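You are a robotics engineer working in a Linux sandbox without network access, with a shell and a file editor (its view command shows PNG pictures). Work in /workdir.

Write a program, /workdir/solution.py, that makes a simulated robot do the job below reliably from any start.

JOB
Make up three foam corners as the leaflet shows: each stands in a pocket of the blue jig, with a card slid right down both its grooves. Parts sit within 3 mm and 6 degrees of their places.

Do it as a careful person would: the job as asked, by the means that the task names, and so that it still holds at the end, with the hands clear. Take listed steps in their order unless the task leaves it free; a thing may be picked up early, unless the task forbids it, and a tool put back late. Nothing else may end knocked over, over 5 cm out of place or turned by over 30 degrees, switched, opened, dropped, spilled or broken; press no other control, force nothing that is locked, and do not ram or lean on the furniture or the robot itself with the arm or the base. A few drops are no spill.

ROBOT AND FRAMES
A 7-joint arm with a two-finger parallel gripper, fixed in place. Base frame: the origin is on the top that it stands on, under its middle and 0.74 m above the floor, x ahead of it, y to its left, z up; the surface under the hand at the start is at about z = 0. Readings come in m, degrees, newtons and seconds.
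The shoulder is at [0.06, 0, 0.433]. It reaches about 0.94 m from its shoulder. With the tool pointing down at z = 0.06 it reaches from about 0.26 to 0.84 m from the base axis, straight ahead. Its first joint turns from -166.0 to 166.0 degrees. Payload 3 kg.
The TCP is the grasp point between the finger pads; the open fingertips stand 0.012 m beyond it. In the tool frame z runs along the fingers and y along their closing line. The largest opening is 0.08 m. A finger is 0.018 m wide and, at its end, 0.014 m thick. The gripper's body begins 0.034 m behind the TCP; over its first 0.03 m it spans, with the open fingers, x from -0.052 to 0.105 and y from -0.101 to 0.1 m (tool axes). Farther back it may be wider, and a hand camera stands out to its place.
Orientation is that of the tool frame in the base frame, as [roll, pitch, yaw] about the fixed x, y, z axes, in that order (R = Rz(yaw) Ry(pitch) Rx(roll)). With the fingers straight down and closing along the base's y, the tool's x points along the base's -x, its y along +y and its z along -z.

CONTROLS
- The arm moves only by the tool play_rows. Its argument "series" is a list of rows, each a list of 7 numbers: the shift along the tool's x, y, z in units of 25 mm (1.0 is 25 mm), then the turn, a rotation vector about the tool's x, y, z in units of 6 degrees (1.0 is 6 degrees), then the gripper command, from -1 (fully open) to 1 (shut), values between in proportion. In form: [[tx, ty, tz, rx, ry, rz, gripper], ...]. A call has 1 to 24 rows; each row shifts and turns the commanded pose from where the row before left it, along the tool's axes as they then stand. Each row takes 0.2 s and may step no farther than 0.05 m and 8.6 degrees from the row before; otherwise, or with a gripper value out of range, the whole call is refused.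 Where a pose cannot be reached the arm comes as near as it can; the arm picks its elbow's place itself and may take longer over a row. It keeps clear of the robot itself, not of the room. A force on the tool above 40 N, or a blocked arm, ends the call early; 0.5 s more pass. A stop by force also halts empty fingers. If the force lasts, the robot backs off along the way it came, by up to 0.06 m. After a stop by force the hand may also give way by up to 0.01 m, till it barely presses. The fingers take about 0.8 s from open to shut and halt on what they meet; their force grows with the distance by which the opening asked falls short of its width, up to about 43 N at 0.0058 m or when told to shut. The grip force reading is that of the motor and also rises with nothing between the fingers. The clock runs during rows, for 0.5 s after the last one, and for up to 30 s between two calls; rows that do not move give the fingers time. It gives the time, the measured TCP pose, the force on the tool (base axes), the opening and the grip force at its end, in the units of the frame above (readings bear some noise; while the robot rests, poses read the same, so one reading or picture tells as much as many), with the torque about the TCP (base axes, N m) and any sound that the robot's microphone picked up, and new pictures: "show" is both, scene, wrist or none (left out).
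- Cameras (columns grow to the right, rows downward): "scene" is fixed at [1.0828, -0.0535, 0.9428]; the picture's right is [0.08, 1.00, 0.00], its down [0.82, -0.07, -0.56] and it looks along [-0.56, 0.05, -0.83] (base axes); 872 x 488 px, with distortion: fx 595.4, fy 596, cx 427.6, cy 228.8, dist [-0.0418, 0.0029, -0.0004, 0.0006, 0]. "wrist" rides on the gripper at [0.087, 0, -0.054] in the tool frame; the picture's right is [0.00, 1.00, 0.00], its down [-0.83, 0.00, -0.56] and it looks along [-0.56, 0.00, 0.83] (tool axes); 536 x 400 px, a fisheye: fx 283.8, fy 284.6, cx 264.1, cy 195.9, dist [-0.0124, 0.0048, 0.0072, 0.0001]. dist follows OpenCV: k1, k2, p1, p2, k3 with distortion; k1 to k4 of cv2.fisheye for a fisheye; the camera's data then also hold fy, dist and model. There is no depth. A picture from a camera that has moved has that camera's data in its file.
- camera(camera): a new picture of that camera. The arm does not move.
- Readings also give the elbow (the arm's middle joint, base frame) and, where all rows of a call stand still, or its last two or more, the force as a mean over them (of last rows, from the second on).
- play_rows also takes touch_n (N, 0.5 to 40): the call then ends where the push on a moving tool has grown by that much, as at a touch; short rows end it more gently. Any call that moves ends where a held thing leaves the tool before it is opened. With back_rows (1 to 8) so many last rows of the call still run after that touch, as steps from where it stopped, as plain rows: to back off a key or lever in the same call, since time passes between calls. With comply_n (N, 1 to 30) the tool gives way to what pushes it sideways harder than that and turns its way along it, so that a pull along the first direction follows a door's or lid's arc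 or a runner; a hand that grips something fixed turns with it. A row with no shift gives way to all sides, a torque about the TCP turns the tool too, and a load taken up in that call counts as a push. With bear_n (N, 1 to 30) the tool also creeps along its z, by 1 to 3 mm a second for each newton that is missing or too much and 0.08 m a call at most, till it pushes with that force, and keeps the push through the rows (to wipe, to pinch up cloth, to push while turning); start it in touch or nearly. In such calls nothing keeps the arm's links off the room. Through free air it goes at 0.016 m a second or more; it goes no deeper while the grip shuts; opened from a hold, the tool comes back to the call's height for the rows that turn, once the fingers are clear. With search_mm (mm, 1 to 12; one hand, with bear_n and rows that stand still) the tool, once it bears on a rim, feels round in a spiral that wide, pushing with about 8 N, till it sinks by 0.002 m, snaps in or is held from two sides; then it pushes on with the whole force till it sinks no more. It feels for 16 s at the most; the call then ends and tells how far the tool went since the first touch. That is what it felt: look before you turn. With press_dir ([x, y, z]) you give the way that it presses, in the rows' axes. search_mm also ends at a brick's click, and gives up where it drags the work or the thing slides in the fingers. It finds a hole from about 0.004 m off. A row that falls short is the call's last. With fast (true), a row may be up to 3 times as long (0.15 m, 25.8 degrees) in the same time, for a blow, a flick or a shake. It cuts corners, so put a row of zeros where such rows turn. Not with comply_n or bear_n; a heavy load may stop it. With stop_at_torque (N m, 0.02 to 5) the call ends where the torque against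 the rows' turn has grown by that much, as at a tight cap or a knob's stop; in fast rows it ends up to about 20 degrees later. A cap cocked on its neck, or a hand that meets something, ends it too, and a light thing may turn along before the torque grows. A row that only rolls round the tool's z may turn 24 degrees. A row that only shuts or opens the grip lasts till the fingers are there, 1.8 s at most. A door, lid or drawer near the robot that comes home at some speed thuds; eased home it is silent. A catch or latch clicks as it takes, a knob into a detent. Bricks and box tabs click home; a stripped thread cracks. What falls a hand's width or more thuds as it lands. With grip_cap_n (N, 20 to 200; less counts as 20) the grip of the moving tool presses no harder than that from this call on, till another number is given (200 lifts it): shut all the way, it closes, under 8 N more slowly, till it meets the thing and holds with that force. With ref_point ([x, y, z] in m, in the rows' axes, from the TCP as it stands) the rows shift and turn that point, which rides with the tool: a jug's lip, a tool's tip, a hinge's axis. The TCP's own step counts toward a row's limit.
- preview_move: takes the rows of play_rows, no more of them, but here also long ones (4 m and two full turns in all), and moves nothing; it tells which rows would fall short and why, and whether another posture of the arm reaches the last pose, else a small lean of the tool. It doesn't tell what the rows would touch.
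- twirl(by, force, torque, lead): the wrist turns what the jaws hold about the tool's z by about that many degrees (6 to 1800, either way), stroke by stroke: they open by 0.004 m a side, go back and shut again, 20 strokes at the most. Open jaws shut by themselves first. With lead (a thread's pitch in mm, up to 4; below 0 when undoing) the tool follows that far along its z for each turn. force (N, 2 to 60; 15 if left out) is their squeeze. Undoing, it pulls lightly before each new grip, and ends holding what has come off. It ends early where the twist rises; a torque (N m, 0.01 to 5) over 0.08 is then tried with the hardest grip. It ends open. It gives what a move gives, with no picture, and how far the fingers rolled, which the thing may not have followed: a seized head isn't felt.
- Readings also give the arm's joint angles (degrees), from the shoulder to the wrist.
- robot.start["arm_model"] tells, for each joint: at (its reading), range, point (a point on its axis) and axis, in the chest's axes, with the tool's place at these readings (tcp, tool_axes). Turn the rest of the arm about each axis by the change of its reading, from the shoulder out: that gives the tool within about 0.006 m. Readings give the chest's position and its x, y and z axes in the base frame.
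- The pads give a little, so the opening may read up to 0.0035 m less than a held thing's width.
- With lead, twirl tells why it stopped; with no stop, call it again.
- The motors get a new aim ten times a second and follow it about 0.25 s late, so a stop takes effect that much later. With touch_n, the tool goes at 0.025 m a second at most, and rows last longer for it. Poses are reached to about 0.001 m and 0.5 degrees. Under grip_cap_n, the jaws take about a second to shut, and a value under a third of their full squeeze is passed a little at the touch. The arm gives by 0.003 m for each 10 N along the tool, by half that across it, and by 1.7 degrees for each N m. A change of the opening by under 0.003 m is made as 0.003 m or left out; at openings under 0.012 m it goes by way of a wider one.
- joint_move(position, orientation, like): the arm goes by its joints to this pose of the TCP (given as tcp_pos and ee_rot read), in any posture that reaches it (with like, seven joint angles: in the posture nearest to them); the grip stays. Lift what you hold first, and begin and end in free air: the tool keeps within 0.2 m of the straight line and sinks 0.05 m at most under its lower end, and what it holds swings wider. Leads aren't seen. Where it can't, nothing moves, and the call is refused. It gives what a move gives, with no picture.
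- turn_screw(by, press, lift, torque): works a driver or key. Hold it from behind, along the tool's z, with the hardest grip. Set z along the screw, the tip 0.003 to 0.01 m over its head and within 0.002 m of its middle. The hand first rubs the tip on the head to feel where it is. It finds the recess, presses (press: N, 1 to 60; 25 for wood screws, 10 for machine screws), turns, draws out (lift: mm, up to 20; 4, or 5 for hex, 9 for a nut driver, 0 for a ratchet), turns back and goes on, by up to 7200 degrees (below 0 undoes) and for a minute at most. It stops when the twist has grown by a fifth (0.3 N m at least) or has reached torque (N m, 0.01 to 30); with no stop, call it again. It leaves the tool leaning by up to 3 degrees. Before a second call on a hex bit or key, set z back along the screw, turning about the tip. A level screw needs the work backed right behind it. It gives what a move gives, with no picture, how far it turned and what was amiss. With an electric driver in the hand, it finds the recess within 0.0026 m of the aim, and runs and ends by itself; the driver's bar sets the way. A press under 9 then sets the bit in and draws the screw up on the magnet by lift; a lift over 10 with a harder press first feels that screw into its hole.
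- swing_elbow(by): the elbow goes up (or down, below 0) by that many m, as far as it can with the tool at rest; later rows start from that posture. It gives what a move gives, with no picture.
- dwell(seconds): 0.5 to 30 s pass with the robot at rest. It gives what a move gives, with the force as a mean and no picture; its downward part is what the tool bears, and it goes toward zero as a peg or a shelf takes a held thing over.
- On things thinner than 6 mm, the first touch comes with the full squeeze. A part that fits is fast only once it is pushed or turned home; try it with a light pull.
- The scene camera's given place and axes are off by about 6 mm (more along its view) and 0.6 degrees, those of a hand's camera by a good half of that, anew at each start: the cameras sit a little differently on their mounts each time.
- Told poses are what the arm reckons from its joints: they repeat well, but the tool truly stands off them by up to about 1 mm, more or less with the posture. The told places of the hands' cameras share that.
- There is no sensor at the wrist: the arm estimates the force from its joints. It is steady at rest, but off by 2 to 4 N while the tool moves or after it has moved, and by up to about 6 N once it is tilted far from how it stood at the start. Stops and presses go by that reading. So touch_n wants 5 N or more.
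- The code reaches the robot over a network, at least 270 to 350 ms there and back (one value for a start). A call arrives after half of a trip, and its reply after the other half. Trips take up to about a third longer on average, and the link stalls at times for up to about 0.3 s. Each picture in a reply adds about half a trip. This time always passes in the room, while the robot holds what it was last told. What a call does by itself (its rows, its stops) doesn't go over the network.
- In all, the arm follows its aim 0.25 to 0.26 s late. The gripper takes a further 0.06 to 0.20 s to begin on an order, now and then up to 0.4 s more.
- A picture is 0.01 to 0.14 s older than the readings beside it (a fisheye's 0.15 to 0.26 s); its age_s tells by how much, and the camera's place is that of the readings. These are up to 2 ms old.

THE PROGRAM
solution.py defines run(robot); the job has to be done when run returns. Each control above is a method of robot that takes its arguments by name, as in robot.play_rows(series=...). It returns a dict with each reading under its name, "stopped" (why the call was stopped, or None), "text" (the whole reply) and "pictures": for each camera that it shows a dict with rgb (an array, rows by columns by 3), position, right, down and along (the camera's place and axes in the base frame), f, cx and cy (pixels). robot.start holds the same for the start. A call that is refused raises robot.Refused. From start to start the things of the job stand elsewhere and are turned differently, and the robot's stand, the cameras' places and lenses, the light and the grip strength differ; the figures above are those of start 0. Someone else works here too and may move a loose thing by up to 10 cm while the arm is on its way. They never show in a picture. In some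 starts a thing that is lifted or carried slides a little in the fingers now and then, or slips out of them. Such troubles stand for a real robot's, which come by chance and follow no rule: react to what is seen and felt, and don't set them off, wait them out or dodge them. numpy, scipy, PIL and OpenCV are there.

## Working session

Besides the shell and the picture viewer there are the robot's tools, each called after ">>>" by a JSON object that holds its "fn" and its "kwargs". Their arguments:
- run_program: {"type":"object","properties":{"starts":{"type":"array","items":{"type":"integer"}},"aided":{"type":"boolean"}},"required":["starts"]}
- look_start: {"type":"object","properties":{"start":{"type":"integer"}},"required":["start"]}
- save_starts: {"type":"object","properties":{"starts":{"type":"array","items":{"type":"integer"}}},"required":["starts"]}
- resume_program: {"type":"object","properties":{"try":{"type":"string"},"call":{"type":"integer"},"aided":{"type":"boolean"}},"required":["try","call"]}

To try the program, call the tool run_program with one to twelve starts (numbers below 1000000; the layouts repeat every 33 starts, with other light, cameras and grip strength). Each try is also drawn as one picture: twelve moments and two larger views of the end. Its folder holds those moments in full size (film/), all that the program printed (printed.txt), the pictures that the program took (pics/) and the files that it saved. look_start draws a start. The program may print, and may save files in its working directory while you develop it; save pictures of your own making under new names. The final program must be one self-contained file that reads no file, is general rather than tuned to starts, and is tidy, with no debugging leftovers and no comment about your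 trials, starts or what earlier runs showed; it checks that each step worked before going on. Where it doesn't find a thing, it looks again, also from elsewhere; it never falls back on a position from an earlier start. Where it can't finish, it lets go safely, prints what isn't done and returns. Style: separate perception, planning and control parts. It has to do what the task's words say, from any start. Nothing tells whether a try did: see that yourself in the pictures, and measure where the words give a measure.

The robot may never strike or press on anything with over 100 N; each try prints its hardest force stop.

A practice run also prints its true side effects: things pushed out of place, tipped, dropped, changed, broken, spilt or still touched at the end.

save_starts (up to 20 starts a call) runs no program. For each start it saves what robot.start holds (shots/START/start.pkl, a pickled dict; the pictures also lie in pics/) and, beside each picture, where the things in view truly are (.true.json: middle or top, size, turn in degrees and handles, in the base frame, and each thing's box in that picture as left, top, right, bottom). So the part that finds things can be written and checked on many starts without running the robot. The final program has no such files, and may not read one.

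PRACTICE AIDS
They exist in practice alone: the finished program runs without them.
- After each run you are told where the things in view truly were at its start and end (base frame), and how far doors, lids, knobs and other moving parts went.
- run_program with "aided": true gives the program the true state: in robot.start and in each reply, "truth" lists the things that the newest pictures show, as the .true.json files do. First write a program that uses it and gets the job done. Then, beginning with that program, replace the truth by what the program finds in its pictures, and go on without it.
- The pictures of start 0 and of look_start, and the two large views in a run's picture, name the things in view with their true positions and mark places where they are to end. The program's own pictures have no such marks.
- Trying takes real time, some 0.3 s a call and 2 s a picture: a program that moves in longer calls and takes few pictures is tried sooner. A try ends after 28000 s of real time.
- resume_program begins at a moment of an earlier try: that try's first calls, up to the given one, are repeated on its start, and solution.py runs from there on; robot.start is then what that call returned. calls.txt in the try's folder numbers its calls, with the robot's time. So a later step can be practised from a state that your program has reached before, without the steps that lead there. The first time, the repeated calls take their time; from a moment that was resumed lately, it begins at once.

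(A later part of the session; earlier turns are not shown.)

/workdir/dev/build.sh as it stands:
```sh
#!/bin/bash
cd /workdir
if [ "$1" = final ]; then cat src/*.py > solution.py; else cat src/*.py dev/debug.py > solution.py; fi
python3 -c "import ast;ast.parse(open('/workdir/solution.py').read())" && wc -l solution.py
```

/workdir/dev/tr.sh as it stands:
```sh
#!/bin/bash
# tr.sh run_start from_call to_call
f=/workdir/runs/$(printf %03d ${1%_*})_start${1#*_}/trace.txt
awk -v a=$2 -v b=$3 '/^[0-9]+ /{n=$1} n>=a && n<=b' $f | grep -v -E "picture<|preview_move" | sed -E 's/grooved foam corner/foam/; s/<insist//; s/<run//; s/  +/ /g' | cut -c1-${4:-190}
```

View /workdir/tmp/a.png

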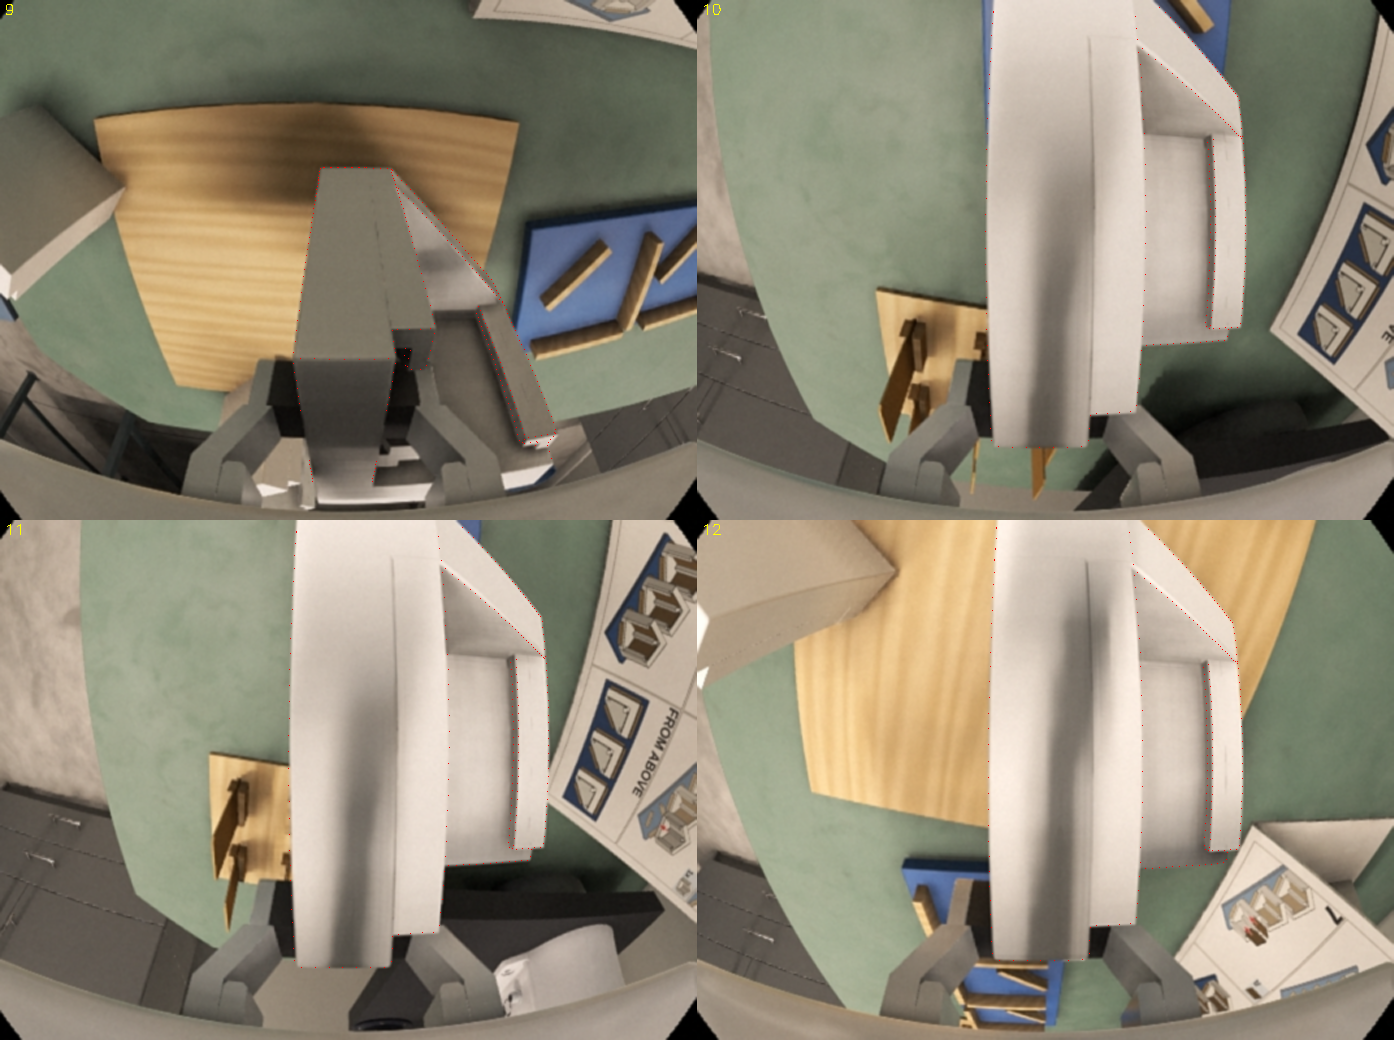

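```bash
cd /workdir; cat src/f_scout.py
```

```text
# ======================================================================================
# Keeping track of the things
# ======================================================================================

CERTAIN, SURE, LIKELY, POSSIBLE = 0.78, 0.68, 0.55, 0.35
STRAY_VIEW_HEIGHT = {CARD: 0.21, FOAM: 0.27}
PLACE_TOLERANCE, TURN_TOLERANCE, HEIGHT_TOLERANCE = 2.0 * MM, 3.5, 2.5 * MM


def around(pose, radius):
    return pose[:2, 3] + np.array([[-radius], [radius]])


def levelled(pose):
    return level_pose(*pose[:2, 3], 0, yaw_of(pose))


class World:
    """What is known of where the things are."""

    def __init__(self):
        self.jig = self.stand = self.stand_home = self.edge = None
        self.obstacles, self.loose, self.vacated, self.strays, self.seated, self.faced = [], [], [], [], {}, set()
        self.lost_at = {FOAM: [], CARD: []}
        self.stocked = set(range(len(SLOTS)))

    def things(self, *but):
        """The known things as (shape, pose), without those at the given poses."""
        things = [(JIG, self.jig), (STAND, self.stand)]
        things += [(FOAM, pose) for pose in [*self.loose, *self.seated.values()]]
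        things += [(CARD, self.seated[pocket] @ GROOVES[groove]) for pocket, groove in self.faced]
        things += self.strays + self.obstacles
        things += [] if self.stand is None else cards_in(self.stand, self.stocked)
        return [(solid, pose) for solid, pose in things if pose is not None and all(pose is not b for b in but)]

    def apart_from_stand(self):
        return [thing for thing in self.things(self.stand) if thing[0] is not CARD]

    def jig_load(self):
        return [(FOAM, POCKETS[pocket]) for pocket in self.seated]

    def empty_slots(self):
        return set(range(len(SLOTS))) - self.stocked

    def astray(self, solid):
        """How many cards or corners are neither in the jig nor ready to be picked up."""
        if solid is CARD:
            return len(SLOTS) - len(self.stocked) - len(self.faced)
        return len(POCKETS) - len(self.loose) - len(self.seated)

    def lying(self, solid):
        return [pose for other, pose in self.strays if other is solid]

    def missing(self, solid):
        return self.astray(solid) > len(self.lying(solid))

    def note(self, solid, pose):
        """Remember where a card or corner lies that is in neither the jig nor the stand."""
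        if solid is FOAM and tilt_of(pose) < 3:
            self.loose.append(pose)
        else:
            self.strays.append((solid, pose))
            self.lost_at[solid].append(pose)

    def forget(self, pose):
        self.loose = [other for other in self.loose if other is not pose]
        self.strays = [stray for stray in self.strays if stray[1] is not pose]

    def lose(self, solid, pose):
        """Note that a card or corner doesn't show where it was taken to be."""
        self.forget(pose)
        self.lost_at[solid].append(pose)

    def places_to_search(self, solid):
        """Places that lie well apart: where such a thing was lost, the latest first, and then the landmarks."""
        places = []
        for place in [*self.lost_at[solid][::-1], self.stand, *self.seated.values(), *self.landmarks()]:
            if all(np.linalg.norm((place - other)[:2, 3]) > 0.12 for other in places):
                places.append(place)
        return places

    def faced_at(self, pocket):
        return {pair for pair in self.faced if pair[0] == pocket}

    def seat(self, pocket):
        return self.jig @ POCKETS[pocket]

    def landmarks(self):
        return [pose for pose in (self.jig, self.stand, *self.loose, *self.vacated) if pose is not None]


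class Scout:
    """Moves the hand's camera about to find the things, and notes them in the world."""

    def __init__(self, arm, reach, eyes, world):
        self.arm, self.reach, self.eyes, self.world = arm, reach, eyes, world

    def look_at(self, pose, swing=0, height=SEARCH_HEIGHT, slope=60):
        """A view of a place, along the line from the robot turned by the swing."""
        heading = self.reach.bearing(pose[:3, 3]) + swing
        tool = viewpoint(self.reach, self.eyes.mount, pose[:3, 3], heading, height, slope)
        if height < SEARCH_HEIGHT and gap(whole_hand(tool, self.arm.opening), self.world.obstacles) < 0:
            return self.look_at(pose, swing, SEARCH_HEIGHT, slope)
        self.arm.travel(tool, height)
        return self.eyes.wrist()

    def overviews(self):
        """Views of the whole table from both cameras, with the arm at one place after another."""
        known = self.world.landmarks() or [self.arm.tool]
        middle = np.mean([self.reach.bearing(pose[:3, 3]) for pose in known])
        for bearing, radius in ((0, 0.6), (35, 0.45), (-35, 0.65), (0, 0.8)):
            place = make_pose(self.reach.shoulder * [1, 1, 0] + turn(UP, middle + bearing)[:, 0] * radius)
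            yield self.look_at(place, height=0.42)
            yield self.eyes.scene()

    def seek(self, find, hints, name):
        """Look at each hint, then at whatever the views from elsewhere suggest, till the thing shows clearly."""
        suggested = (pose for view in self.overviews() for pose, merit in find(view, WORKSPACE)[:2] if merit > POSSIBLE)
        tried = []
        for hint in itertools.chain(hints, suggested):
            looks = sum(apart(hint, other)[0] < 0.05 for other in tried)
            if looks < 3 and self.reach.radius(hint) < 1.0:
                tried.append(hint)
                view = self.look_at(hint, (0, 70, -70)[looks])
                clear = [pose for pose, merit in find(view, around(hint, 0.25))
                         if merit > (LIKELY if looks == 2 else SURE)]
                if clear:
                    return clear, view
        raise Trouble(f"{name} is nowhere to be seen")

    def survey(self):
        """Find the jig, learn from it how the hand's camera sits, and find the stand and the corners."""
        first = self.eyes.scene()
        self.arm.move(at_height(self.arm.aim, max(self.arm.aim[2, 3], SEARCH_HEIGHT)))
        (rough, *_), view = self.seek(self.jigs, [pose for pose, _ in self.jigs(first, WORKSPACE)[:1]], "the jig")
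        self.mark_leaflet(itertools.chain([first, view], self.overviews()), rough)
        views, sightings = [], []
        for swing, height in ((-60, 0.26), (20, 0.19), (100, 0.26), (170, 0.19), (-20, 0.26), (60, 0.19)):
            if len(views) < 4:
                axes = turn(UP, self.reach.bearing(rough[:3, 3]) + swing) @ HAND_DOWN
                self.arm.travel(self.reach.kept_out(make_pose([*rough[:2, 3], height], axes)))
                view = self.eyes.wrist()
                for jig, merit in self.jigs(view, around(rough, 0.25))[:1]:
                    if merit > SURE and all(apart(jig, other)[0] < 0.025 for other in sightings[-1:]):
                        views, sightings = views + [view], sightings + [jig]
                    elif merit > SURE:
                        views, sightings, rough = [view], [jig], jig
        if len(views) < 3:
            raise Trouble("the jig doesn't show from enough sides")
        self.world.jig = self.eyes.calibrate(views, sightings)
        self.world.loose = [pose for pose, merit in self.corners(first, WORKSPACE) if merit > SURE][:len(POCKETS)]
        view = self.find_stand([pose for pose, merit in self.stands(first, WORKSPACE)[:1] if merit > POSSIBLE])
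        self.world.stand_home = self.world.stand
        away = away_from_robot(self.reach, self.world.stand)
        self.find_edge(view, make_pose(self.world.stand[:3, 3], np.c_[np.cross(away, UP), away, UP]))

    def mark_leaflet(self, views, jig):
        """Note the leaflet as an obstacle, from the first view that shows it."""
        for view in views:
            leaflet, merit = find_leaflet(view, jig)
            if merit > SURE:
                self.world.obstacles[:] = [(LEAFLET_BERTH, leaflet)]
                return

    def find_edge(self, view, start):
        """Find the table's edge along the y of a pose on the table."""
        for swing in (0, 60, -60, None):
            edge = table_edge(view, start, self.world.things())
            if edge is not None:
                self.world.edge = edge
                return
            if swing is not None:
                view = self.look_at(start @ make_pose((0, 0.15, 0)), swing)
        raise Trouble("the table's edge doesn't show")

    def jigs(self, view, area):
        return find_things(view, JIGS, area, tries=6 if area is WORKSPACE else 2, load=self.world.jig_load())

    def stands(self, view, area):
        return find_things(view, STANDS, area, self.world.apart_from_stand(), load=cards_in(np.eye(4), self.world.stocked))

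    def corners(self, view, area):
        return find_things(view, FOAMS, area, self.world.things(*self.world.loose), 16 if area is WORKSPACE else 10)

    def find_stand(self, hints):
        """Find the stand, turned so that its slots keep their numbers; gives the view that shows it."""
        found, view = self.seek(self.stands, hints, "the card stand")
        before, stand = self.world.stand, levelled(found[0])
        if before is not None and apart(before, stand)[1] > 90:
            stand = stand @ level_pose(0, 0, 0, 180)
        self.world.stand = stand
        return view

    def find_jig(self):
        """Find the jig anew, and let the corners in it follow."""
        world = self.world
        jig = levelled(self.seek(self.jigs, [world.jig], "the jig")[0][0])
        world.seated = {pocket: jig @ inverse(world.jig) @ foam for pocket, foam in world.seated.items()}
        world.jig = jig

    def standing_corners(self):
        """Find loose corners that stand upright; gives those just seen, the nearest first."""
        world = self.world
        try:
            found, _ = self.seek(self.corners, sorted(world.loose, key=self.reach.radius), "a loose corner")
        except Trouble:
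            for foam in world.loose:
                world.lose(FOAM, foam)
            return []
        unseen = [pose for pose in world.loose if all(apart(pose, other)[0] > 0.12 for other in found)]
        world.loose = (found + unseen)[:len(POCKETS) - len(world.seated)]
        return sorted(found[:len(world.loose)], key=self.reach.radius)

    def find_corners(self):
        """Find loose corners one after another: one that was lost, those that stand, then any that lie elsewhere."""
        world = self.world
        for place in world.lost_at[FOAM][-1:]:
            if world.astray(FOAM) and (foam := self.find_astray(FOAM, place)) is not None:
                yield foam
        if world.loose or world.missing(FOAM):
            yield from self.standing_corners()
        for place in world.places_to_search(FOAM):
            likely = world.missing(FOAM) or any(apart(place, foam)[0] < 0.12 for foam in world.lying(FOAM))
            if likely and (foam := self.find_astray(FOAM, place)) is not None:
                yield foam

    def review(self, views, place):
        """Check the stand and the loose corners near a place where something fell; forget corners that aren't there."""
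        world = self.world
        if apart(place, world.stand)[0] < 0.2:
            stand = self.confirm(views[0], STAND, world.stand, doubts(4, 0.5, 0.1, 3))
            world.stand = world.stand if stand is None else stand
        for foam in [foam for foam in world.loose if apart(place, foam)[0] < 0.2]:
            world.forget(foam)
            seen, merit, _ = fit_stray(views, FOAM, foam, world.things())
            if merit > LIKELY:
                world.note(FOAM, seen)

    def find_astray(self, solid, place):
        """Look round a place, from more and more sides, for a card or corner that has gone astray; None if none shows."""
        world, views = self.world, []
        place = level_pose(*transform(place, solid.middle)[:2], 0.02)
        world.strays = [stray for stray in world.strays if stray[0] is not solid or apart(stray[1], place)[0] > 0.25]
        for swing in (0, 80, -80, 160, -130, 40):
            views.append(self.look_at(place, swing, STRAY_VIEW_HEIGHT[solid]))
            if len(views) == 3:
                self.review(views, place)
            if len(views) >= 3:
                pose, merit = find_stray(views, solid, around(place, 0.2), world.things())
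                if merit > (CERTAIN if solid is FOAM else SURE):
                    break
                if merit > POSSIBLE:
                    place = level_pose(*transform(pose, solid.middle)[:2], 0.02)
        if merit < LIKELY:
            return None
        world.note(solid, pose)
        if inside_edge(world.edge, pose) < 0.1:
            start = level_pose(*pose[:2, 3], 0, yaw_of(world.edge)) @ make_pose((0, -0.1, 0))
            edges = [edge for view in views if (edge := table_edge(view, start, world.things())) is not None]
            edges.sort(key=lambda edge: inside_edge(edge, pose))
            world.edge = edges[len(edges) // 2] if edges else world.edge
        return pose

    def confirm(self, view, solid, pose, doubt, held=(), least=LIKELY):
        """The pose of a known thing as a view shows it; None if it isn't there."""
        others = [*self.world.things(pose), *held]
        pose, merit = locate(view, solid, pose if solid is FOAM else levelled(pose), doubt, others, slide_ranges(2 * doubt[0] / MM, 4))
        return pose if merit > least else None

    def inspect(self, pocket):
        """Look into a seated corner; gives its offset from its place and how far each card in it stands proud."""
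        world = self.world
        foam = world.seated[pocket]
        facing = yaw_of(foam) + 135 - self.reach.bearing(foam[:3, 3])
        for aside in (0, 25, -25):
            view = self.look_at(shifted(foam, 0.05 * UP), facing + aside, TRAVEL_HEIGHT, 50)
            jig = self.confirm(view, JIG, world.jig, doubts(3, 1, 0.2, 1), least=POSSIBLE)
            if jig is None:
                self.find_jig()
                raise Trouble("the jig wasn't where it had been")
            world.jig, seat = jig, jig @ POCKETS[pocket]
            foam = world.seated[pocket] = seat @ levelled(inverse(seat) @ foam)
            seen = self.confirm(view, FOAM, foam, doubts(3, 0.2, 0.1, 3))
            if seen is None:
                continue
            offset = step_between(seat, seen)
            prouds = {groove: card_stands_proud(view, seen, groove) if groove_shows(view, seen, groove)
                      else 0.0 if (pocket, groove) in world.faced else None for groove in range(len(GROOVES))}
            faced = {(pocket, groove) for groove, proud in prouds.items()
                     if proud is not None and (abs(proud) < HEIGHT_TOLERANCE or (pocket, groove) in world.faced)}
            if np.abs(offset[:2]).max() < 7 * MM and (faced == world.faced_at(pocket) or aside < 0):
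                world.seated[pocket], world.faced = seen, world.faced - world.faced_at(pocket) | faced
                return offset, {groove: prouds[groove] for _, groove in faced}
        world.faced -= world.faced_at(pocket)
        world.lose(FOAM, world.seated.pop(pocket))
        raise Trouble("the corner doesn't stand in its pocket")
```

```bash
cd /workdir; dev/build.sh
```

```text
2428 solution.py
```

>>> {"fn": "run_program", "kwargs": {"starts": [24,27,29,30,23], "aided": true}}

```text
start 24: the program ran to its end; ended at 697 s after 332 calls; force stops 3, the hardest at 40 N; side effects: none; picture: runs/039_start24/film.png
truly, at the start (base frame, m): corner jig middle [0.404, 0.305, 0.015], turned 10.0 degrees; grooved foam corner middle [0.9, 0.252, 0.054], turned 137.0 degrees; kraft facing card middle [0.167, 0.394, 0.047], turned 180.0 degrees; kraft facing card middle [0.167, 0.335, 0.047], turned 180.0 degrees; grooved foam corner middle [0.665, 0.275, 0.056], turned -89.0 degrees; kraft facing card middle [0.167, 0.284, 0.047], turned 180.0 degrees; kraft facing card middle [0.083, 0.39, 0.047], turned 180.0 degrees; grooved foam corner middle [0.745, 0.463, 0.056], turned -131.0 degrees; kraft facing card middle [0.083, 0.335, 0.047], turned 180.0 degrees; kraft facing card middle [0.083, 0.28, 0.047], turned 180.0 degrees; corner leaflet middle [0.443, 0.037, 0.133], turned -172.0 degrees; card stand middle [0.125, 0.337, 0.012], turned 180.0 degrees
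truly, at the end (base frame, m): corner jig middle [0.404, 0.305, 0.015], turned 10.0 degrees; grooved foam corner middle [0.519, 0.323, 0.064], turned 11.0 degrees; kraft facing card middle [0.303, 0.307, 0.073], turned 10.0 degrees; kraft facing card middle [0.413, 0.327, 0.073], turned 11.0 degrees; grooved foam corner middle [0.296, 0.282, 0.064], turned 10.0 degrees; kraft facing card middle [0.525, 0.348, 0.073], turned 11.0 degrees; kraft facing card middle [0.275, 0.268, 0.073], turned 101.0 degrees; grooved foam corner middle [0.408, 0.301, 0.064], turned 11.0 degrees; kraft facing card middle [0.386, 0.286, 0.073], turned 101.0 degrees; kraft facing card middle [0.498, 0.307, 0.073], turned 101.0 degrees; card stand middle [0.125, 0.337, 0.012], turned 180.0 degrees
48 Setback DROP card [166. 417. 143.]
48 Setback: stopped in row 4: the held thing left the tool; the commanded pose is now the measured one.
61 Done stray g card v3/18 0.88 t86 err [ 0.3 -0.1 -0.2] -1 [([162, 460, 4], 94)]
78 Done stray g card v3/21 0.92 t89 err [-0.1 -0.1 -0.4] -1 [([99, 492, 1], 90)]
93 Done stray g card v3/24 0.92 t90 err [ 0.3 -0.8 -0.3] 0. [([99, 532, 1], 90)]
332 Done: three corners are made up.

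start 27: the program ran to its end; ended at 652 s after 296 calls; force stops 1, the hardest at 40 N; side effects: none; picture: runs/039_start27/film.png
truly, at the start (base frame, m): corner jig middle [0.407, 0.32, 0.015], turned -155.0 degrees; grooved foam corner middle [0.879, 0.229, 0.055], turned -100.0 degrees; kraft facing card middle [0.167, 0.344, 0.047], turned 180.0 degrees; kraft facing card middle [0.167, 0.285, 0.047], turned 180.0 degrees; grooved foam corner middle [0.674, 0.251, 0.056], turned -88.0 degrees; kraft facing card middle [0.167, 0.234, 0.047], turned 180.0 degrees; kraft facing card middle [0.083, 0.34, 0.047], turned 180.0 degrees; grooved foam corner middle [0.738, 0.375, 0.056], turned 93.0 degrees; kraft facing card middle [0.083, 0.285, 0.047], turned 180.0 degrees; kraft facing card middle [0.083, 0.23, 0.047], turned 180.0 degrees; corner board middle [0.738, 0.311, 0.003], turned 180.0 degrees; corner leaflet middle [0.402, -0.048, 0.133], turned -177.0 degrees
truly, at the end (base frame, m): corner jig middle [0.407, 0.32, 0.015], turned -155.0 degrees; grooved foam corner middle [0.943, 0.22, 0.05], turned -106.0 degrees; kraft facing card middle [0.505, 0.343, 0.073], turned 25.0 degrees; kraft facing card middle [0.403, 0.296, 0.073], turned 25.0 degrees; grooved foam corner middle [0.505, 0.369, 0.064], turned -155.0 degrees; kraft facing card middle [0.165, 0.316, 0.047], turned 180.0 degrees; kraft facing card middle [0.522, 0.389, 0.073], turned 114.0 degrees; grooved foam corner middle [0.403, 0.322, 0.064], turned -155.0 degrees; kraft facing card middle [0.419, 0.341, 0.073], turned 115.0 degrees; kraft facing card middle [0.082, 0.312, 0.047], turned 180.0 degrees; corner board middle [0.738, 0.311, 0.003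], turned 180.0 degrees
47 Setback DROP card [332. 356. 225.]
47 Setback: stopped in row 14: the held thing left the tool; the commanded pose is now the measured one.
57 Done stray g card v3/18 0.93 t91 err [0.5 0.7 0.4] 1.6 [([315, 427, 1], 90)]
72 Done stray g card v3/21 0.91 t90 err [0.2 0.5 0.2] 2.6 [([316, 432, 1], 90)]
86 Done stray g card v3/24 0.93 t89 err [ 0.6  0.9 -0.2] -0 [([316, 485, 1], 90)]
247 Setback: the corner isn't where it was.
257 Done stray corner v3/56 0.84 t0 err [0.5 0.3 0.2] 0.5 []
259 Setback: no loose corner can be gripped.
296 Not done: the corner in pocket 3 isn't made up.

start 29: the program ran to its end; ended at 601 s after 282 calls; force stops 0; side effects: none; picture: runs/039_start29/film.png
truly, at the start (base frame, m): corner jig middle [0.418, 0.313, 0.015], turned -159.0 degrees; grooved foam corner middle [0.808, 0.275, 0.056], turned -176.0 degrees; kraft facing card middle [0.172, 0.393, 0.047], turned 179.0 degrees; kraft facing card middle [0.171, 0.335, 0.047], turned 179.0 degrees; grooved foam corner middle [0.682, 0.277, 0.056], turned -88.0 degrees; kraft facing card middle [0.17, 0.283, 0.047], turned 179.0 degrees; kraft facing card middle [0.088, 0.391, 0.047], turned 179.0 degrees; grooved foam corner middle [0.745, 0.401, 0.056], turned 93.0 degrees; kraft facing card middle [0.087, 0.336, 0.047], turned 179.0 degrees; kraft facing card middle [0.086, 0.281, 0.047], turned 179.0 degrees; corner leaflet middle [0.396, 0.035, 0.133], turned 172.0 degrees; corner board middle [0.745, 0.337, 0.003], turned -180.0 degrees
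truly, at the end (base frame, m): corner jig middle [0.418, 0.313, 0.015], turned -159.0 degrees; grooved foam corner middle [0.309, 0.275, 0.064], turned -159.0 degrees; kraft facing card middle [0.517, 0.329, 0.073], turned 21.0 degrees; kraft facing card middle [0.413, 0.291, 0.073], turned 22.0 degrees; grooved foam corner middle [0.518, 0.355, 0.064], turned -159.0 degrees; kraft facing card middle [0.308, 0.249, 0.073], turned 21.0 degrees; kraft facing card middle [0.537, 0.374, 0.073], turned 111.0 degrees; grooved foam corner middle [0.414, 0.316, 0.064], turned -159.0 degrees; kraft facing card middle [0.432, 0.335, 0.073], turned 111.0 degrees; kraft facing card middle [0.327, 0.295, 0.073], turned 112.0 degrees; card stand middle [0.129, 0.337, 0.012], turned 179.0 degrees; corner leaflet middle [0.396, 0.035, 0.133], turned 172.0 degrees
153 Setback: the card has slid in the fingers.
282 Done: three corners are made up.

start 30: the program ran to its end; ended at 563 s after 264 calls; force stops 0; side effects: none; picture: runs/039_start30/film.png
truly, at the start (base frame, m): corner jig middle [0.365, 0.337, 0.015], turned -180.0 degrees; grooved foam corner middle [0.747, 0.286, 0.056], turned -175.0 degrees; kraft facing card middle [0.098, 0.393, 0.047], turned -168.0 degrees; kraft facing card middle [0.11, 0.336, 0.047], turned -168.0 degrees; grooved foam corner middle [0.621, 0.286, 0.056], turned -87.0 degrees; kraft facing card middle [0.121, 0.285, 0.047], turned -168.0 degrees; kraft facing card middle [0.016, 0.372, 0.047], turned -168.0 degrees; grooved foam corner middle [0.635, 0.47, 0.056], turned -116.0 degrees; kraft facing card middle [0.028, 0.319, 0.047], turned -168.0 degrees; kraft facing card middle [0.039, 0.265,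 0.047], turned -168.0 degrees; corner leaflet middle [0.429, 0.026, 0.133], turned -178.0 degrees; corner board middle [0.683, 0.347, 0.003], turned -179.0 degrees; card stand middle [0.068, 0.329, 0.012], turned -168.0 degrees
truly, at the end (base frame, m): corner jig middle [0.365, 0.337, 0.015], turned 180.0 degrees; grooved foam corner middle [0.247, 0.339, 0.064], turned 180.0 degrees; kraft facing card middle [0.464, 0.315, 0.073], turned 0.0 degrees; kraft facing card middle [0.35, 0.315, 0.073], turned -180.0 degrees; grooved foam corner middle [0.474, 0.339, 0.064], turned 180.0 degrees; kraft facing card middle [0.237, 0.316, 0.073], turned 180.0 degrees; kraft facing card middle [0.498, 0.35, 0.073], turned 90.0 degrees; grooved foam corner middle [0.36, 0.339, 0.064], turned -180.0 degrees; kraft facing card middle [0.385, 0.351, 0.073], turned 90.0 degrees; kraft facing card middle [0.271, 0.35, 0.073], turned 90.0 degrees; card stand middle [0.069, 0.329, 0.012], turned -167.0 degrees
264 Done: three corners are made up.

start 23: the program ran to its end; ended at 3347 s after 1334 calls; force stops 2, the hardest at 40 N; side effects: fc card3 on the floor; picture: runs/039_start23/film.png
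truly, at the start (base frame, m): corner jig middle [0.504, 0.369, 0.015], turned -61.0 degrees; grooved foam corner middle [0.91, 0.247, 0.056], turned 82.0 degrees; kraft facing card middle [0.231, 0.394, 0.047], turned 166.0 degrees; kraft facing card middle [0.217, 0.337, 0.047], turned 166.0 degrees; grooved foam corner middle [0.721, 0.277, 0.056], turned -89.0 degrees; kraft facing card middle [0.204, 0.287, 0.047], turned 166.0 degrees; kraft facing card middle [0.148, 0.411, 0.047], turned 166.0 degrees; grooved foam corner middle [0.791, 0.458, 0.056], turned -142.0 degrees; kraft facing card middle [0.135, 0.357, 0.047], turned 166.0 degrees; kraft facing card middle [0.122, 0.304, 0.047], turned 166.0 degrees; corner leaflet middle [0.472, 0.05, 0.133], turned 172.0 degrees
truly, at the end (base frame, m): corner jig middle [0.504, 0.369, 0.015], turned -61.0 degrees; grooved foam corner middle [0.557, 0.266, 0.064], turned -61.0 degrees; kraft facing card middle [0.475, 0.465, 0.073], turned 119.0 degrees; kraft facing card middle [0.53, 0.366, 0.073], turned 119.0 degrees; grooved foam corner middle [0.449, 0.463, 0.064], turned -61.0 degrees; kraft facing card middle [0.429, 0.479, 0.073], turned 29.0 degrees; grooved foam corner middle [0.504, 0.364, 0.064], turned -61.0 degrees; kraft facing card middle [0.484, 0.379, 0.073], turned 29.0 degrees; kraft facing card middle [0.582, 0.268, 0.073], turned 119.0 degrees; card stand middle [0.177, 0.35, 0.012], turned 162.0 degrees; corner leaflet middle [0.472, 0.05, 0.133], turned 172.0 degrees
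9], 90)]
1117 Done stray None 5 [([39, 474, -739], 90)]
1119 Done stray None 6 [([39, 474, -739], 90)]
1127 Done stray None 3 [([39, 474, -739], 90)]
1130 Done stray None 4 [([39, 474, -739], 90)]
1134 Done stray None 5 [([39, 474, -739], 90)]
1137 Done stray None 6 [([39, 474, -739], 90)]
1143 Done stray None 3 [([39, 474, -739], 90)]
1147 Done stray None 4 [([39, 474, -739], 90)]
1149 Done stray None 5 [([39, 474, -739], 90)]
1151 Done stray None 6 [([39, 474, -739], 90)]
1160 Done stray None 3 [([39, 474, -739], 90)]
1163 Done stray None 4 [([39, 474, -739], 90)]
1166 Done stray None 5 [([39, 474, -739], 90)]
1168 Done stray None 6 [([39, 474, -739], 90)]
1168 Setback: no card is left in the stand.
1179 Done stray None 3 [([39, 474, -739], 90)]
1183 Done stray None 4 [([39, 474, -739], 90)]
1187 Done stray None 5 [([39, 474, -739], 90)]
1189 Done stray None 6 [([39, 474, -739], 90)]
1196 Done stray None 3 [([39, 474, -739], 90)]
1199 Done stray None 4 [([39, 474, -739], 90)]
1202 Done stray None 5 [([39, 474, -739], 90)]
1204 Done stray None 6 [([39, 474, -739], 90)]
1211 Done stray None 3 [([39, 474, -739], 90)]
1214 Done stray None 4 [([39, 474, -739], 90)]
1217 Done stray None 5 [([39, 474, -739], 90)]
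1219 Done stray None 6 [([39, 474, -739], 90)]
1228 Done stray None 3 [([39, 474, -739], 90)]
1231 Done stray None 4 [([39, 474, -739], 90)]
1235 Done stray None 5 [([39, 474, -739], 90)]
1237 Done stray None 6 [([39, 474, -739], 90)]
1245 Done stray None 3 [([39, 474, -739], 90)]
1249 Done stray None 4 [([39, 474, -739], 90)]
1253 Done stray None 5 [([39, 474, -739], 90)]
1255 Done stray None 6 [([39, 474, -739], 90)]
1261 Done stray None 3 [([39, 474, -739], 90)]
1264 Done stray None 4 [([39, 474, -739], 90)]
1267 Done stray None 5 [([39, 474, -739], 90)]
1269 Done stray None 6 [([39, 474, -739], 90)]
1277 Done stray None 3 [([39, 474, -739], 90)]
1280 Done stray None 4 [([39, 474, -739], 90)]
1284 Done stray None 5 [([39, 474, -739], 90)]
1286 Done stray None 6 [([39, 474, -739], 90)]
1292 Done stray None 3 [([39, 474, -739], 90)]
1296 Done stray None 4 [([39, 474, -739], 90)]
1299 Done stray None 5 [([39, 474, -739], 90)]
1302 Done stray None 6 [([39, 474, -739], 90)]
1311 Done stray None 3 [([39, 474, -739], 90)]
1314 Done stray None 4 [([39, 474, -739], 90)]
1317 Done stray None 5 [([39, 474, -739], 90)]
1319 Done stray None 6 [([39, 474, -739], 90)]
1319 Setback: no card is left in the stand.
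1334 Not done: the corner in pocket 3 isn't made up.
```

```bash
cd /workdir; dev/tr.sh 39_27 236 262 220 | cut -c1-230
```

```text
236 533s feel<centre_corner<advance n1 p[407.5 286.4 103. ] r[179.8, 0.0, -155.2] w21.1 F[-1.2, -0.3, 0.2] q[ 44 28 -3 143 10 9 7] stops so far: 1, the hardest at 40 N
237 535s open<release<centre_corner n2 p[407.5 286.5 103. ] r[179.8, 0.0, -155.2] w46.1 F[-1.2, -0.3, 0.0] q[ 44 28 -3 143 10 9 7] stops so far: 1, the hardest at 40 N
238 536s move<release<centre_corner n3 p[407.8 286.2 146.9] r[179.8, 0.1, -155.2] w46.1 F[-1.7, 0.5, -0.6] q[ 46 20 -6 146 8 15 9] stops so far: 1, the hardest at 40 N
239 539s move<travel<look_at n10 p[354.7 338.1 189.6] r[-180.0, 5.7, 159.4] w46.1 F[-1.1, 0.0, -0.8] q[ 72 12 -21 148 -3 18 75] stops so far: 1, the hardest at 40 N
240 540s raise_elbow<travel<look_at n0 p[354.9 338.1 189.8] r[-180.0, 5.7, 159.6] w46.1 F[-1.2, 0.0, -0.6] q[ 72 12 -21 148 -3 18 74] out of reach, approached as far as the arm can: row 1 | stops so far: 1, the hardest a
 VIEW 51 wrist
 locate corner jig (407.9 320.0 -0.5 y-155.3 t0.1) merit 0.95 moved [ 0.1 -0.1 -0.5] [ 0. 0.1 -0. ] err [ 0.9 -0. -0.5] -0.3
 locate foam (403.3 322.1 13.6 y-155.2 t0.1) merit 0.80 moved [ 0.2 -0.9 0.1] [-0. 0. 0.1] err [ 0.2 0.1 -0.4] -0.2
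 OFFSET 1 [ 0.2 -0.8 0.1] [-0. 0. 0.2] {0: 1, 1: 1}
242 547s move<travel<look_at n16 p[747.1 193.5 320.5] r[-179.8, -4.3, -164.1] w46.1 F[-1.1, 0.0, -0.2] q[ 35 42 -27 77 18 70 -10] stops so far: 1, the hardest at 40 N
243 548s raise_elbow<travel<look_at n0 p[747.2 193.7 320.8] r[-179.8, -4.2, -164.2] w46.1 F[-1.2, 0.0, -0.5] q[ 30 40 -19 78 13 69 -7] out of reach, approached as far as the arm can: row 1 | stops so far: 1, the hardest 
 VIEW 52 wrist
 find foam (874.6 230.9 5.4 y-100.0 t5.6) merit 0.84 err [0.4 0.7 0.1] 0.0 1.0s
 grasp (1, 40, 0, 'spare 7.5')
245 554s move<travel<grip_corner n10 p[851.2 270.1 137.1] r[179.9, 34.2, 169.9] w46.1 F[-0.8, 0.5, -1.4] q[ 40 73 -30 66 13 19 35] stops so far: 1, the hardest at 40 N
246 555s raise_elbow<travel<grip_corner n0 p[850.6 270.8 136.7] r[179.9, 34.3, 170.0] w46.1 F[-1.5, -1.1, -0.4] q[ 29 68 -15 65 -18 20 53] out of reach, approached as far as the arm can: row 1 | stops so far: 1, the hard
 VIEW 53 wrist
 locate foam (874.6 230.7 5.4 y-100.2 t5.9) merit 0.00 moved [0.1 0. 0.1] [-0.3 -0.5 -0.3] err [-63.3 9.9 5.2] 5.8
Setback: the corner isn't where it was.
248 558s move<withdraw n4 p[850.5 269.6 176.9] r[179.9, 34.2, 170.0] w46.1 F[-1.6, -1.0, -1.7] q[ 29 63 -14 69 -18 21 51] stops so far: 1, the hardest at 40 N
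249 560s move<travel<withdraw n3 p[850.4 269.8 224.3] r[179.8, 34.3, 170.0] w46.1 F[-1.8, 0.2, -0.6] q[ 29 57 -14 73 -18 23 50] stops so far: 1, the hardest at 40 N
250 563s move<travel<look_at n10 p[786.6 202.7 270.7] r[179.8, -4.0, -164.3] w46.1 F[-1.0, -0.2, -0.3] q[11 51 7 64 -5 70 2] stops so far: 1, the hardest at 40 N
 VIEW 54 wrist
252 569s move<travel<look_at n17 p[839. 110.5 270.3] r[179.9, -4.4, -44.3] w46.1 F[-1.5, 0.3, 0.4] q[ -4 56 22 59 -24 66 -118] stops so far: 1, the hardest at 40 N
253 570s raise_elbow<travel<look_at n0 p[839.1 110.5 270.4] r[-180.0, -4.4, -44.4] w46.1 F[-1.4, 0.2, 0.2] q[ 3 55 9 59 -12 64 -122] out of reach, approached as far as the arm can: row 1 | stops so far: 1, the hardest at
 VIEW 55 wrist
255 578s move<travel<look_at n24 p[800.5 259.2 269.9] r[178.1, -2.2, 144.4] w46.1 F[-1.0, -0.5, 0.6] q[ 25 57 -12 55 13 69 49] stops so far: 1, the hardest at 40 N
256 579s move<travel<look_at n5 p[793.2 289.5 270. ] r[179.8, -4.2, 108.9] w46.1 F[-1.5, -0.2, -0.6] q[ 29 58 -15 53 18 70 85] stops so far: 1, the hardest at 40 N
 VIEW 56 wrist
Done stray corner v3/56 0.84 t0 err [0.5 0.3 0.2] 0.5 []
 grasp None
258 588s move<travel<look_at n12 p[813. 157.2 320.1] r[179.9, -4.4, 174.2] w46.1 F[-1.1, 1.4, -0.6] q[16 54 -8 51 8 80 15] stops so far: 1, the hardest at 40 N
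 VIEW 57 wrist
 find foam (942.5 220.2 2.5 y-105.3 t0.5) merit 0.86 err [-0.9 -0. 2.4] 0.7 0.9s
 find foam (958.6 283.4 4.3 y164.5 t1.6) merit 0.41 err [15.6 64.8 4.3] -89.5 0.9s
 grasp None
Setback: no loose corner can be gripped.
260 591s move<travel<look_at n1 p[813. 157.3 320. ] r[180.0, -4.3, 173.9] w46.1 F[-1.1, 1.4, -0.6] q[16 54 -8 51 8 80 15] stops so far: 1, the hardest at 40 N
 VIEW 58 wrist
 find foam (942.6 220.2 2.3 y-105.3 t0.5) merit 0.85 err [-0.8 -0. 2.3] 0.7 0.7s
 find foam (959.1 284.4 4.2 y164.1 t1.0) merit 0.42 err [16. 65.3 4.2] -89.9 0.7s
 grasp None
Setback: no loose corner can be gripped.
262 594s move<travel<look_at n1 p[814.1 157.6 320.1] r[-180.0, -4.4, 173.9] w46.1 F[-1.2, 0.6, -0.2] q[16 55 -8 50 8 80 15] stops so far: 1, the hardest at 40 N
```

```bash
cd /workdir; grep -n "Setback\|Done" runs/039_start23/trace.txt | head -20 | cut -c1-200
```

```text
66:Setback: the corner isn't where it was.
79:Done stray corner v3/11 0.89 t1 err [ 1.9 -1.6  0.2] -0 []
216:Setback: the corner has swung in the fingers.
370:Setback: stopped in row 3: the force on the tool passed its limit at 40 N (the readings are from after the stop); the commanded pose is now the measured one.
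376:Setback: the arm fell short.
384:Setback: the arm fell short.
415:Done stray corner v3/54 0.66 t90 err [-1.2  3.8  4.3] -0 []
420:Done stray corner v4/55 0.82 t0 err [1.6 0.4 0.1] 0.1 []
471:Setback: the card has slid in the fingers.
490:Setback DROP card [158. 345. 210.]
491:Setback: stopped in row 22: the held thing left the tool; the commanded pose is now the measured one.
515:Done stray g card v3/69 0.85 t84 err [0.4 1.1 1.5] -4.0 [([76, 378, 5], 95)]
538:Done stray g card v3/72 0.88 t91 err [1.1 0.2 0.4] -0.9 [([75, 531, 1], 90)]
560:Done stray g card v3/75 0.90 t90 err [1.1 0.4 0.5] -2.7 [([75, 531, 1], 90)]
581:Done stray None 3 [([39, 474, -739], 90)]
587:Done stray None 4 [([39, 474, -739], 90)]
593:Done stray None 5 [([39, 474, -739], 90)]
597:Done stray None 6 [([39, 474, -739], 90)]
610:Setback: the card stand wasn't where it had been.
642:Done stray None 3 [([39, 474, -739], 90)]
```

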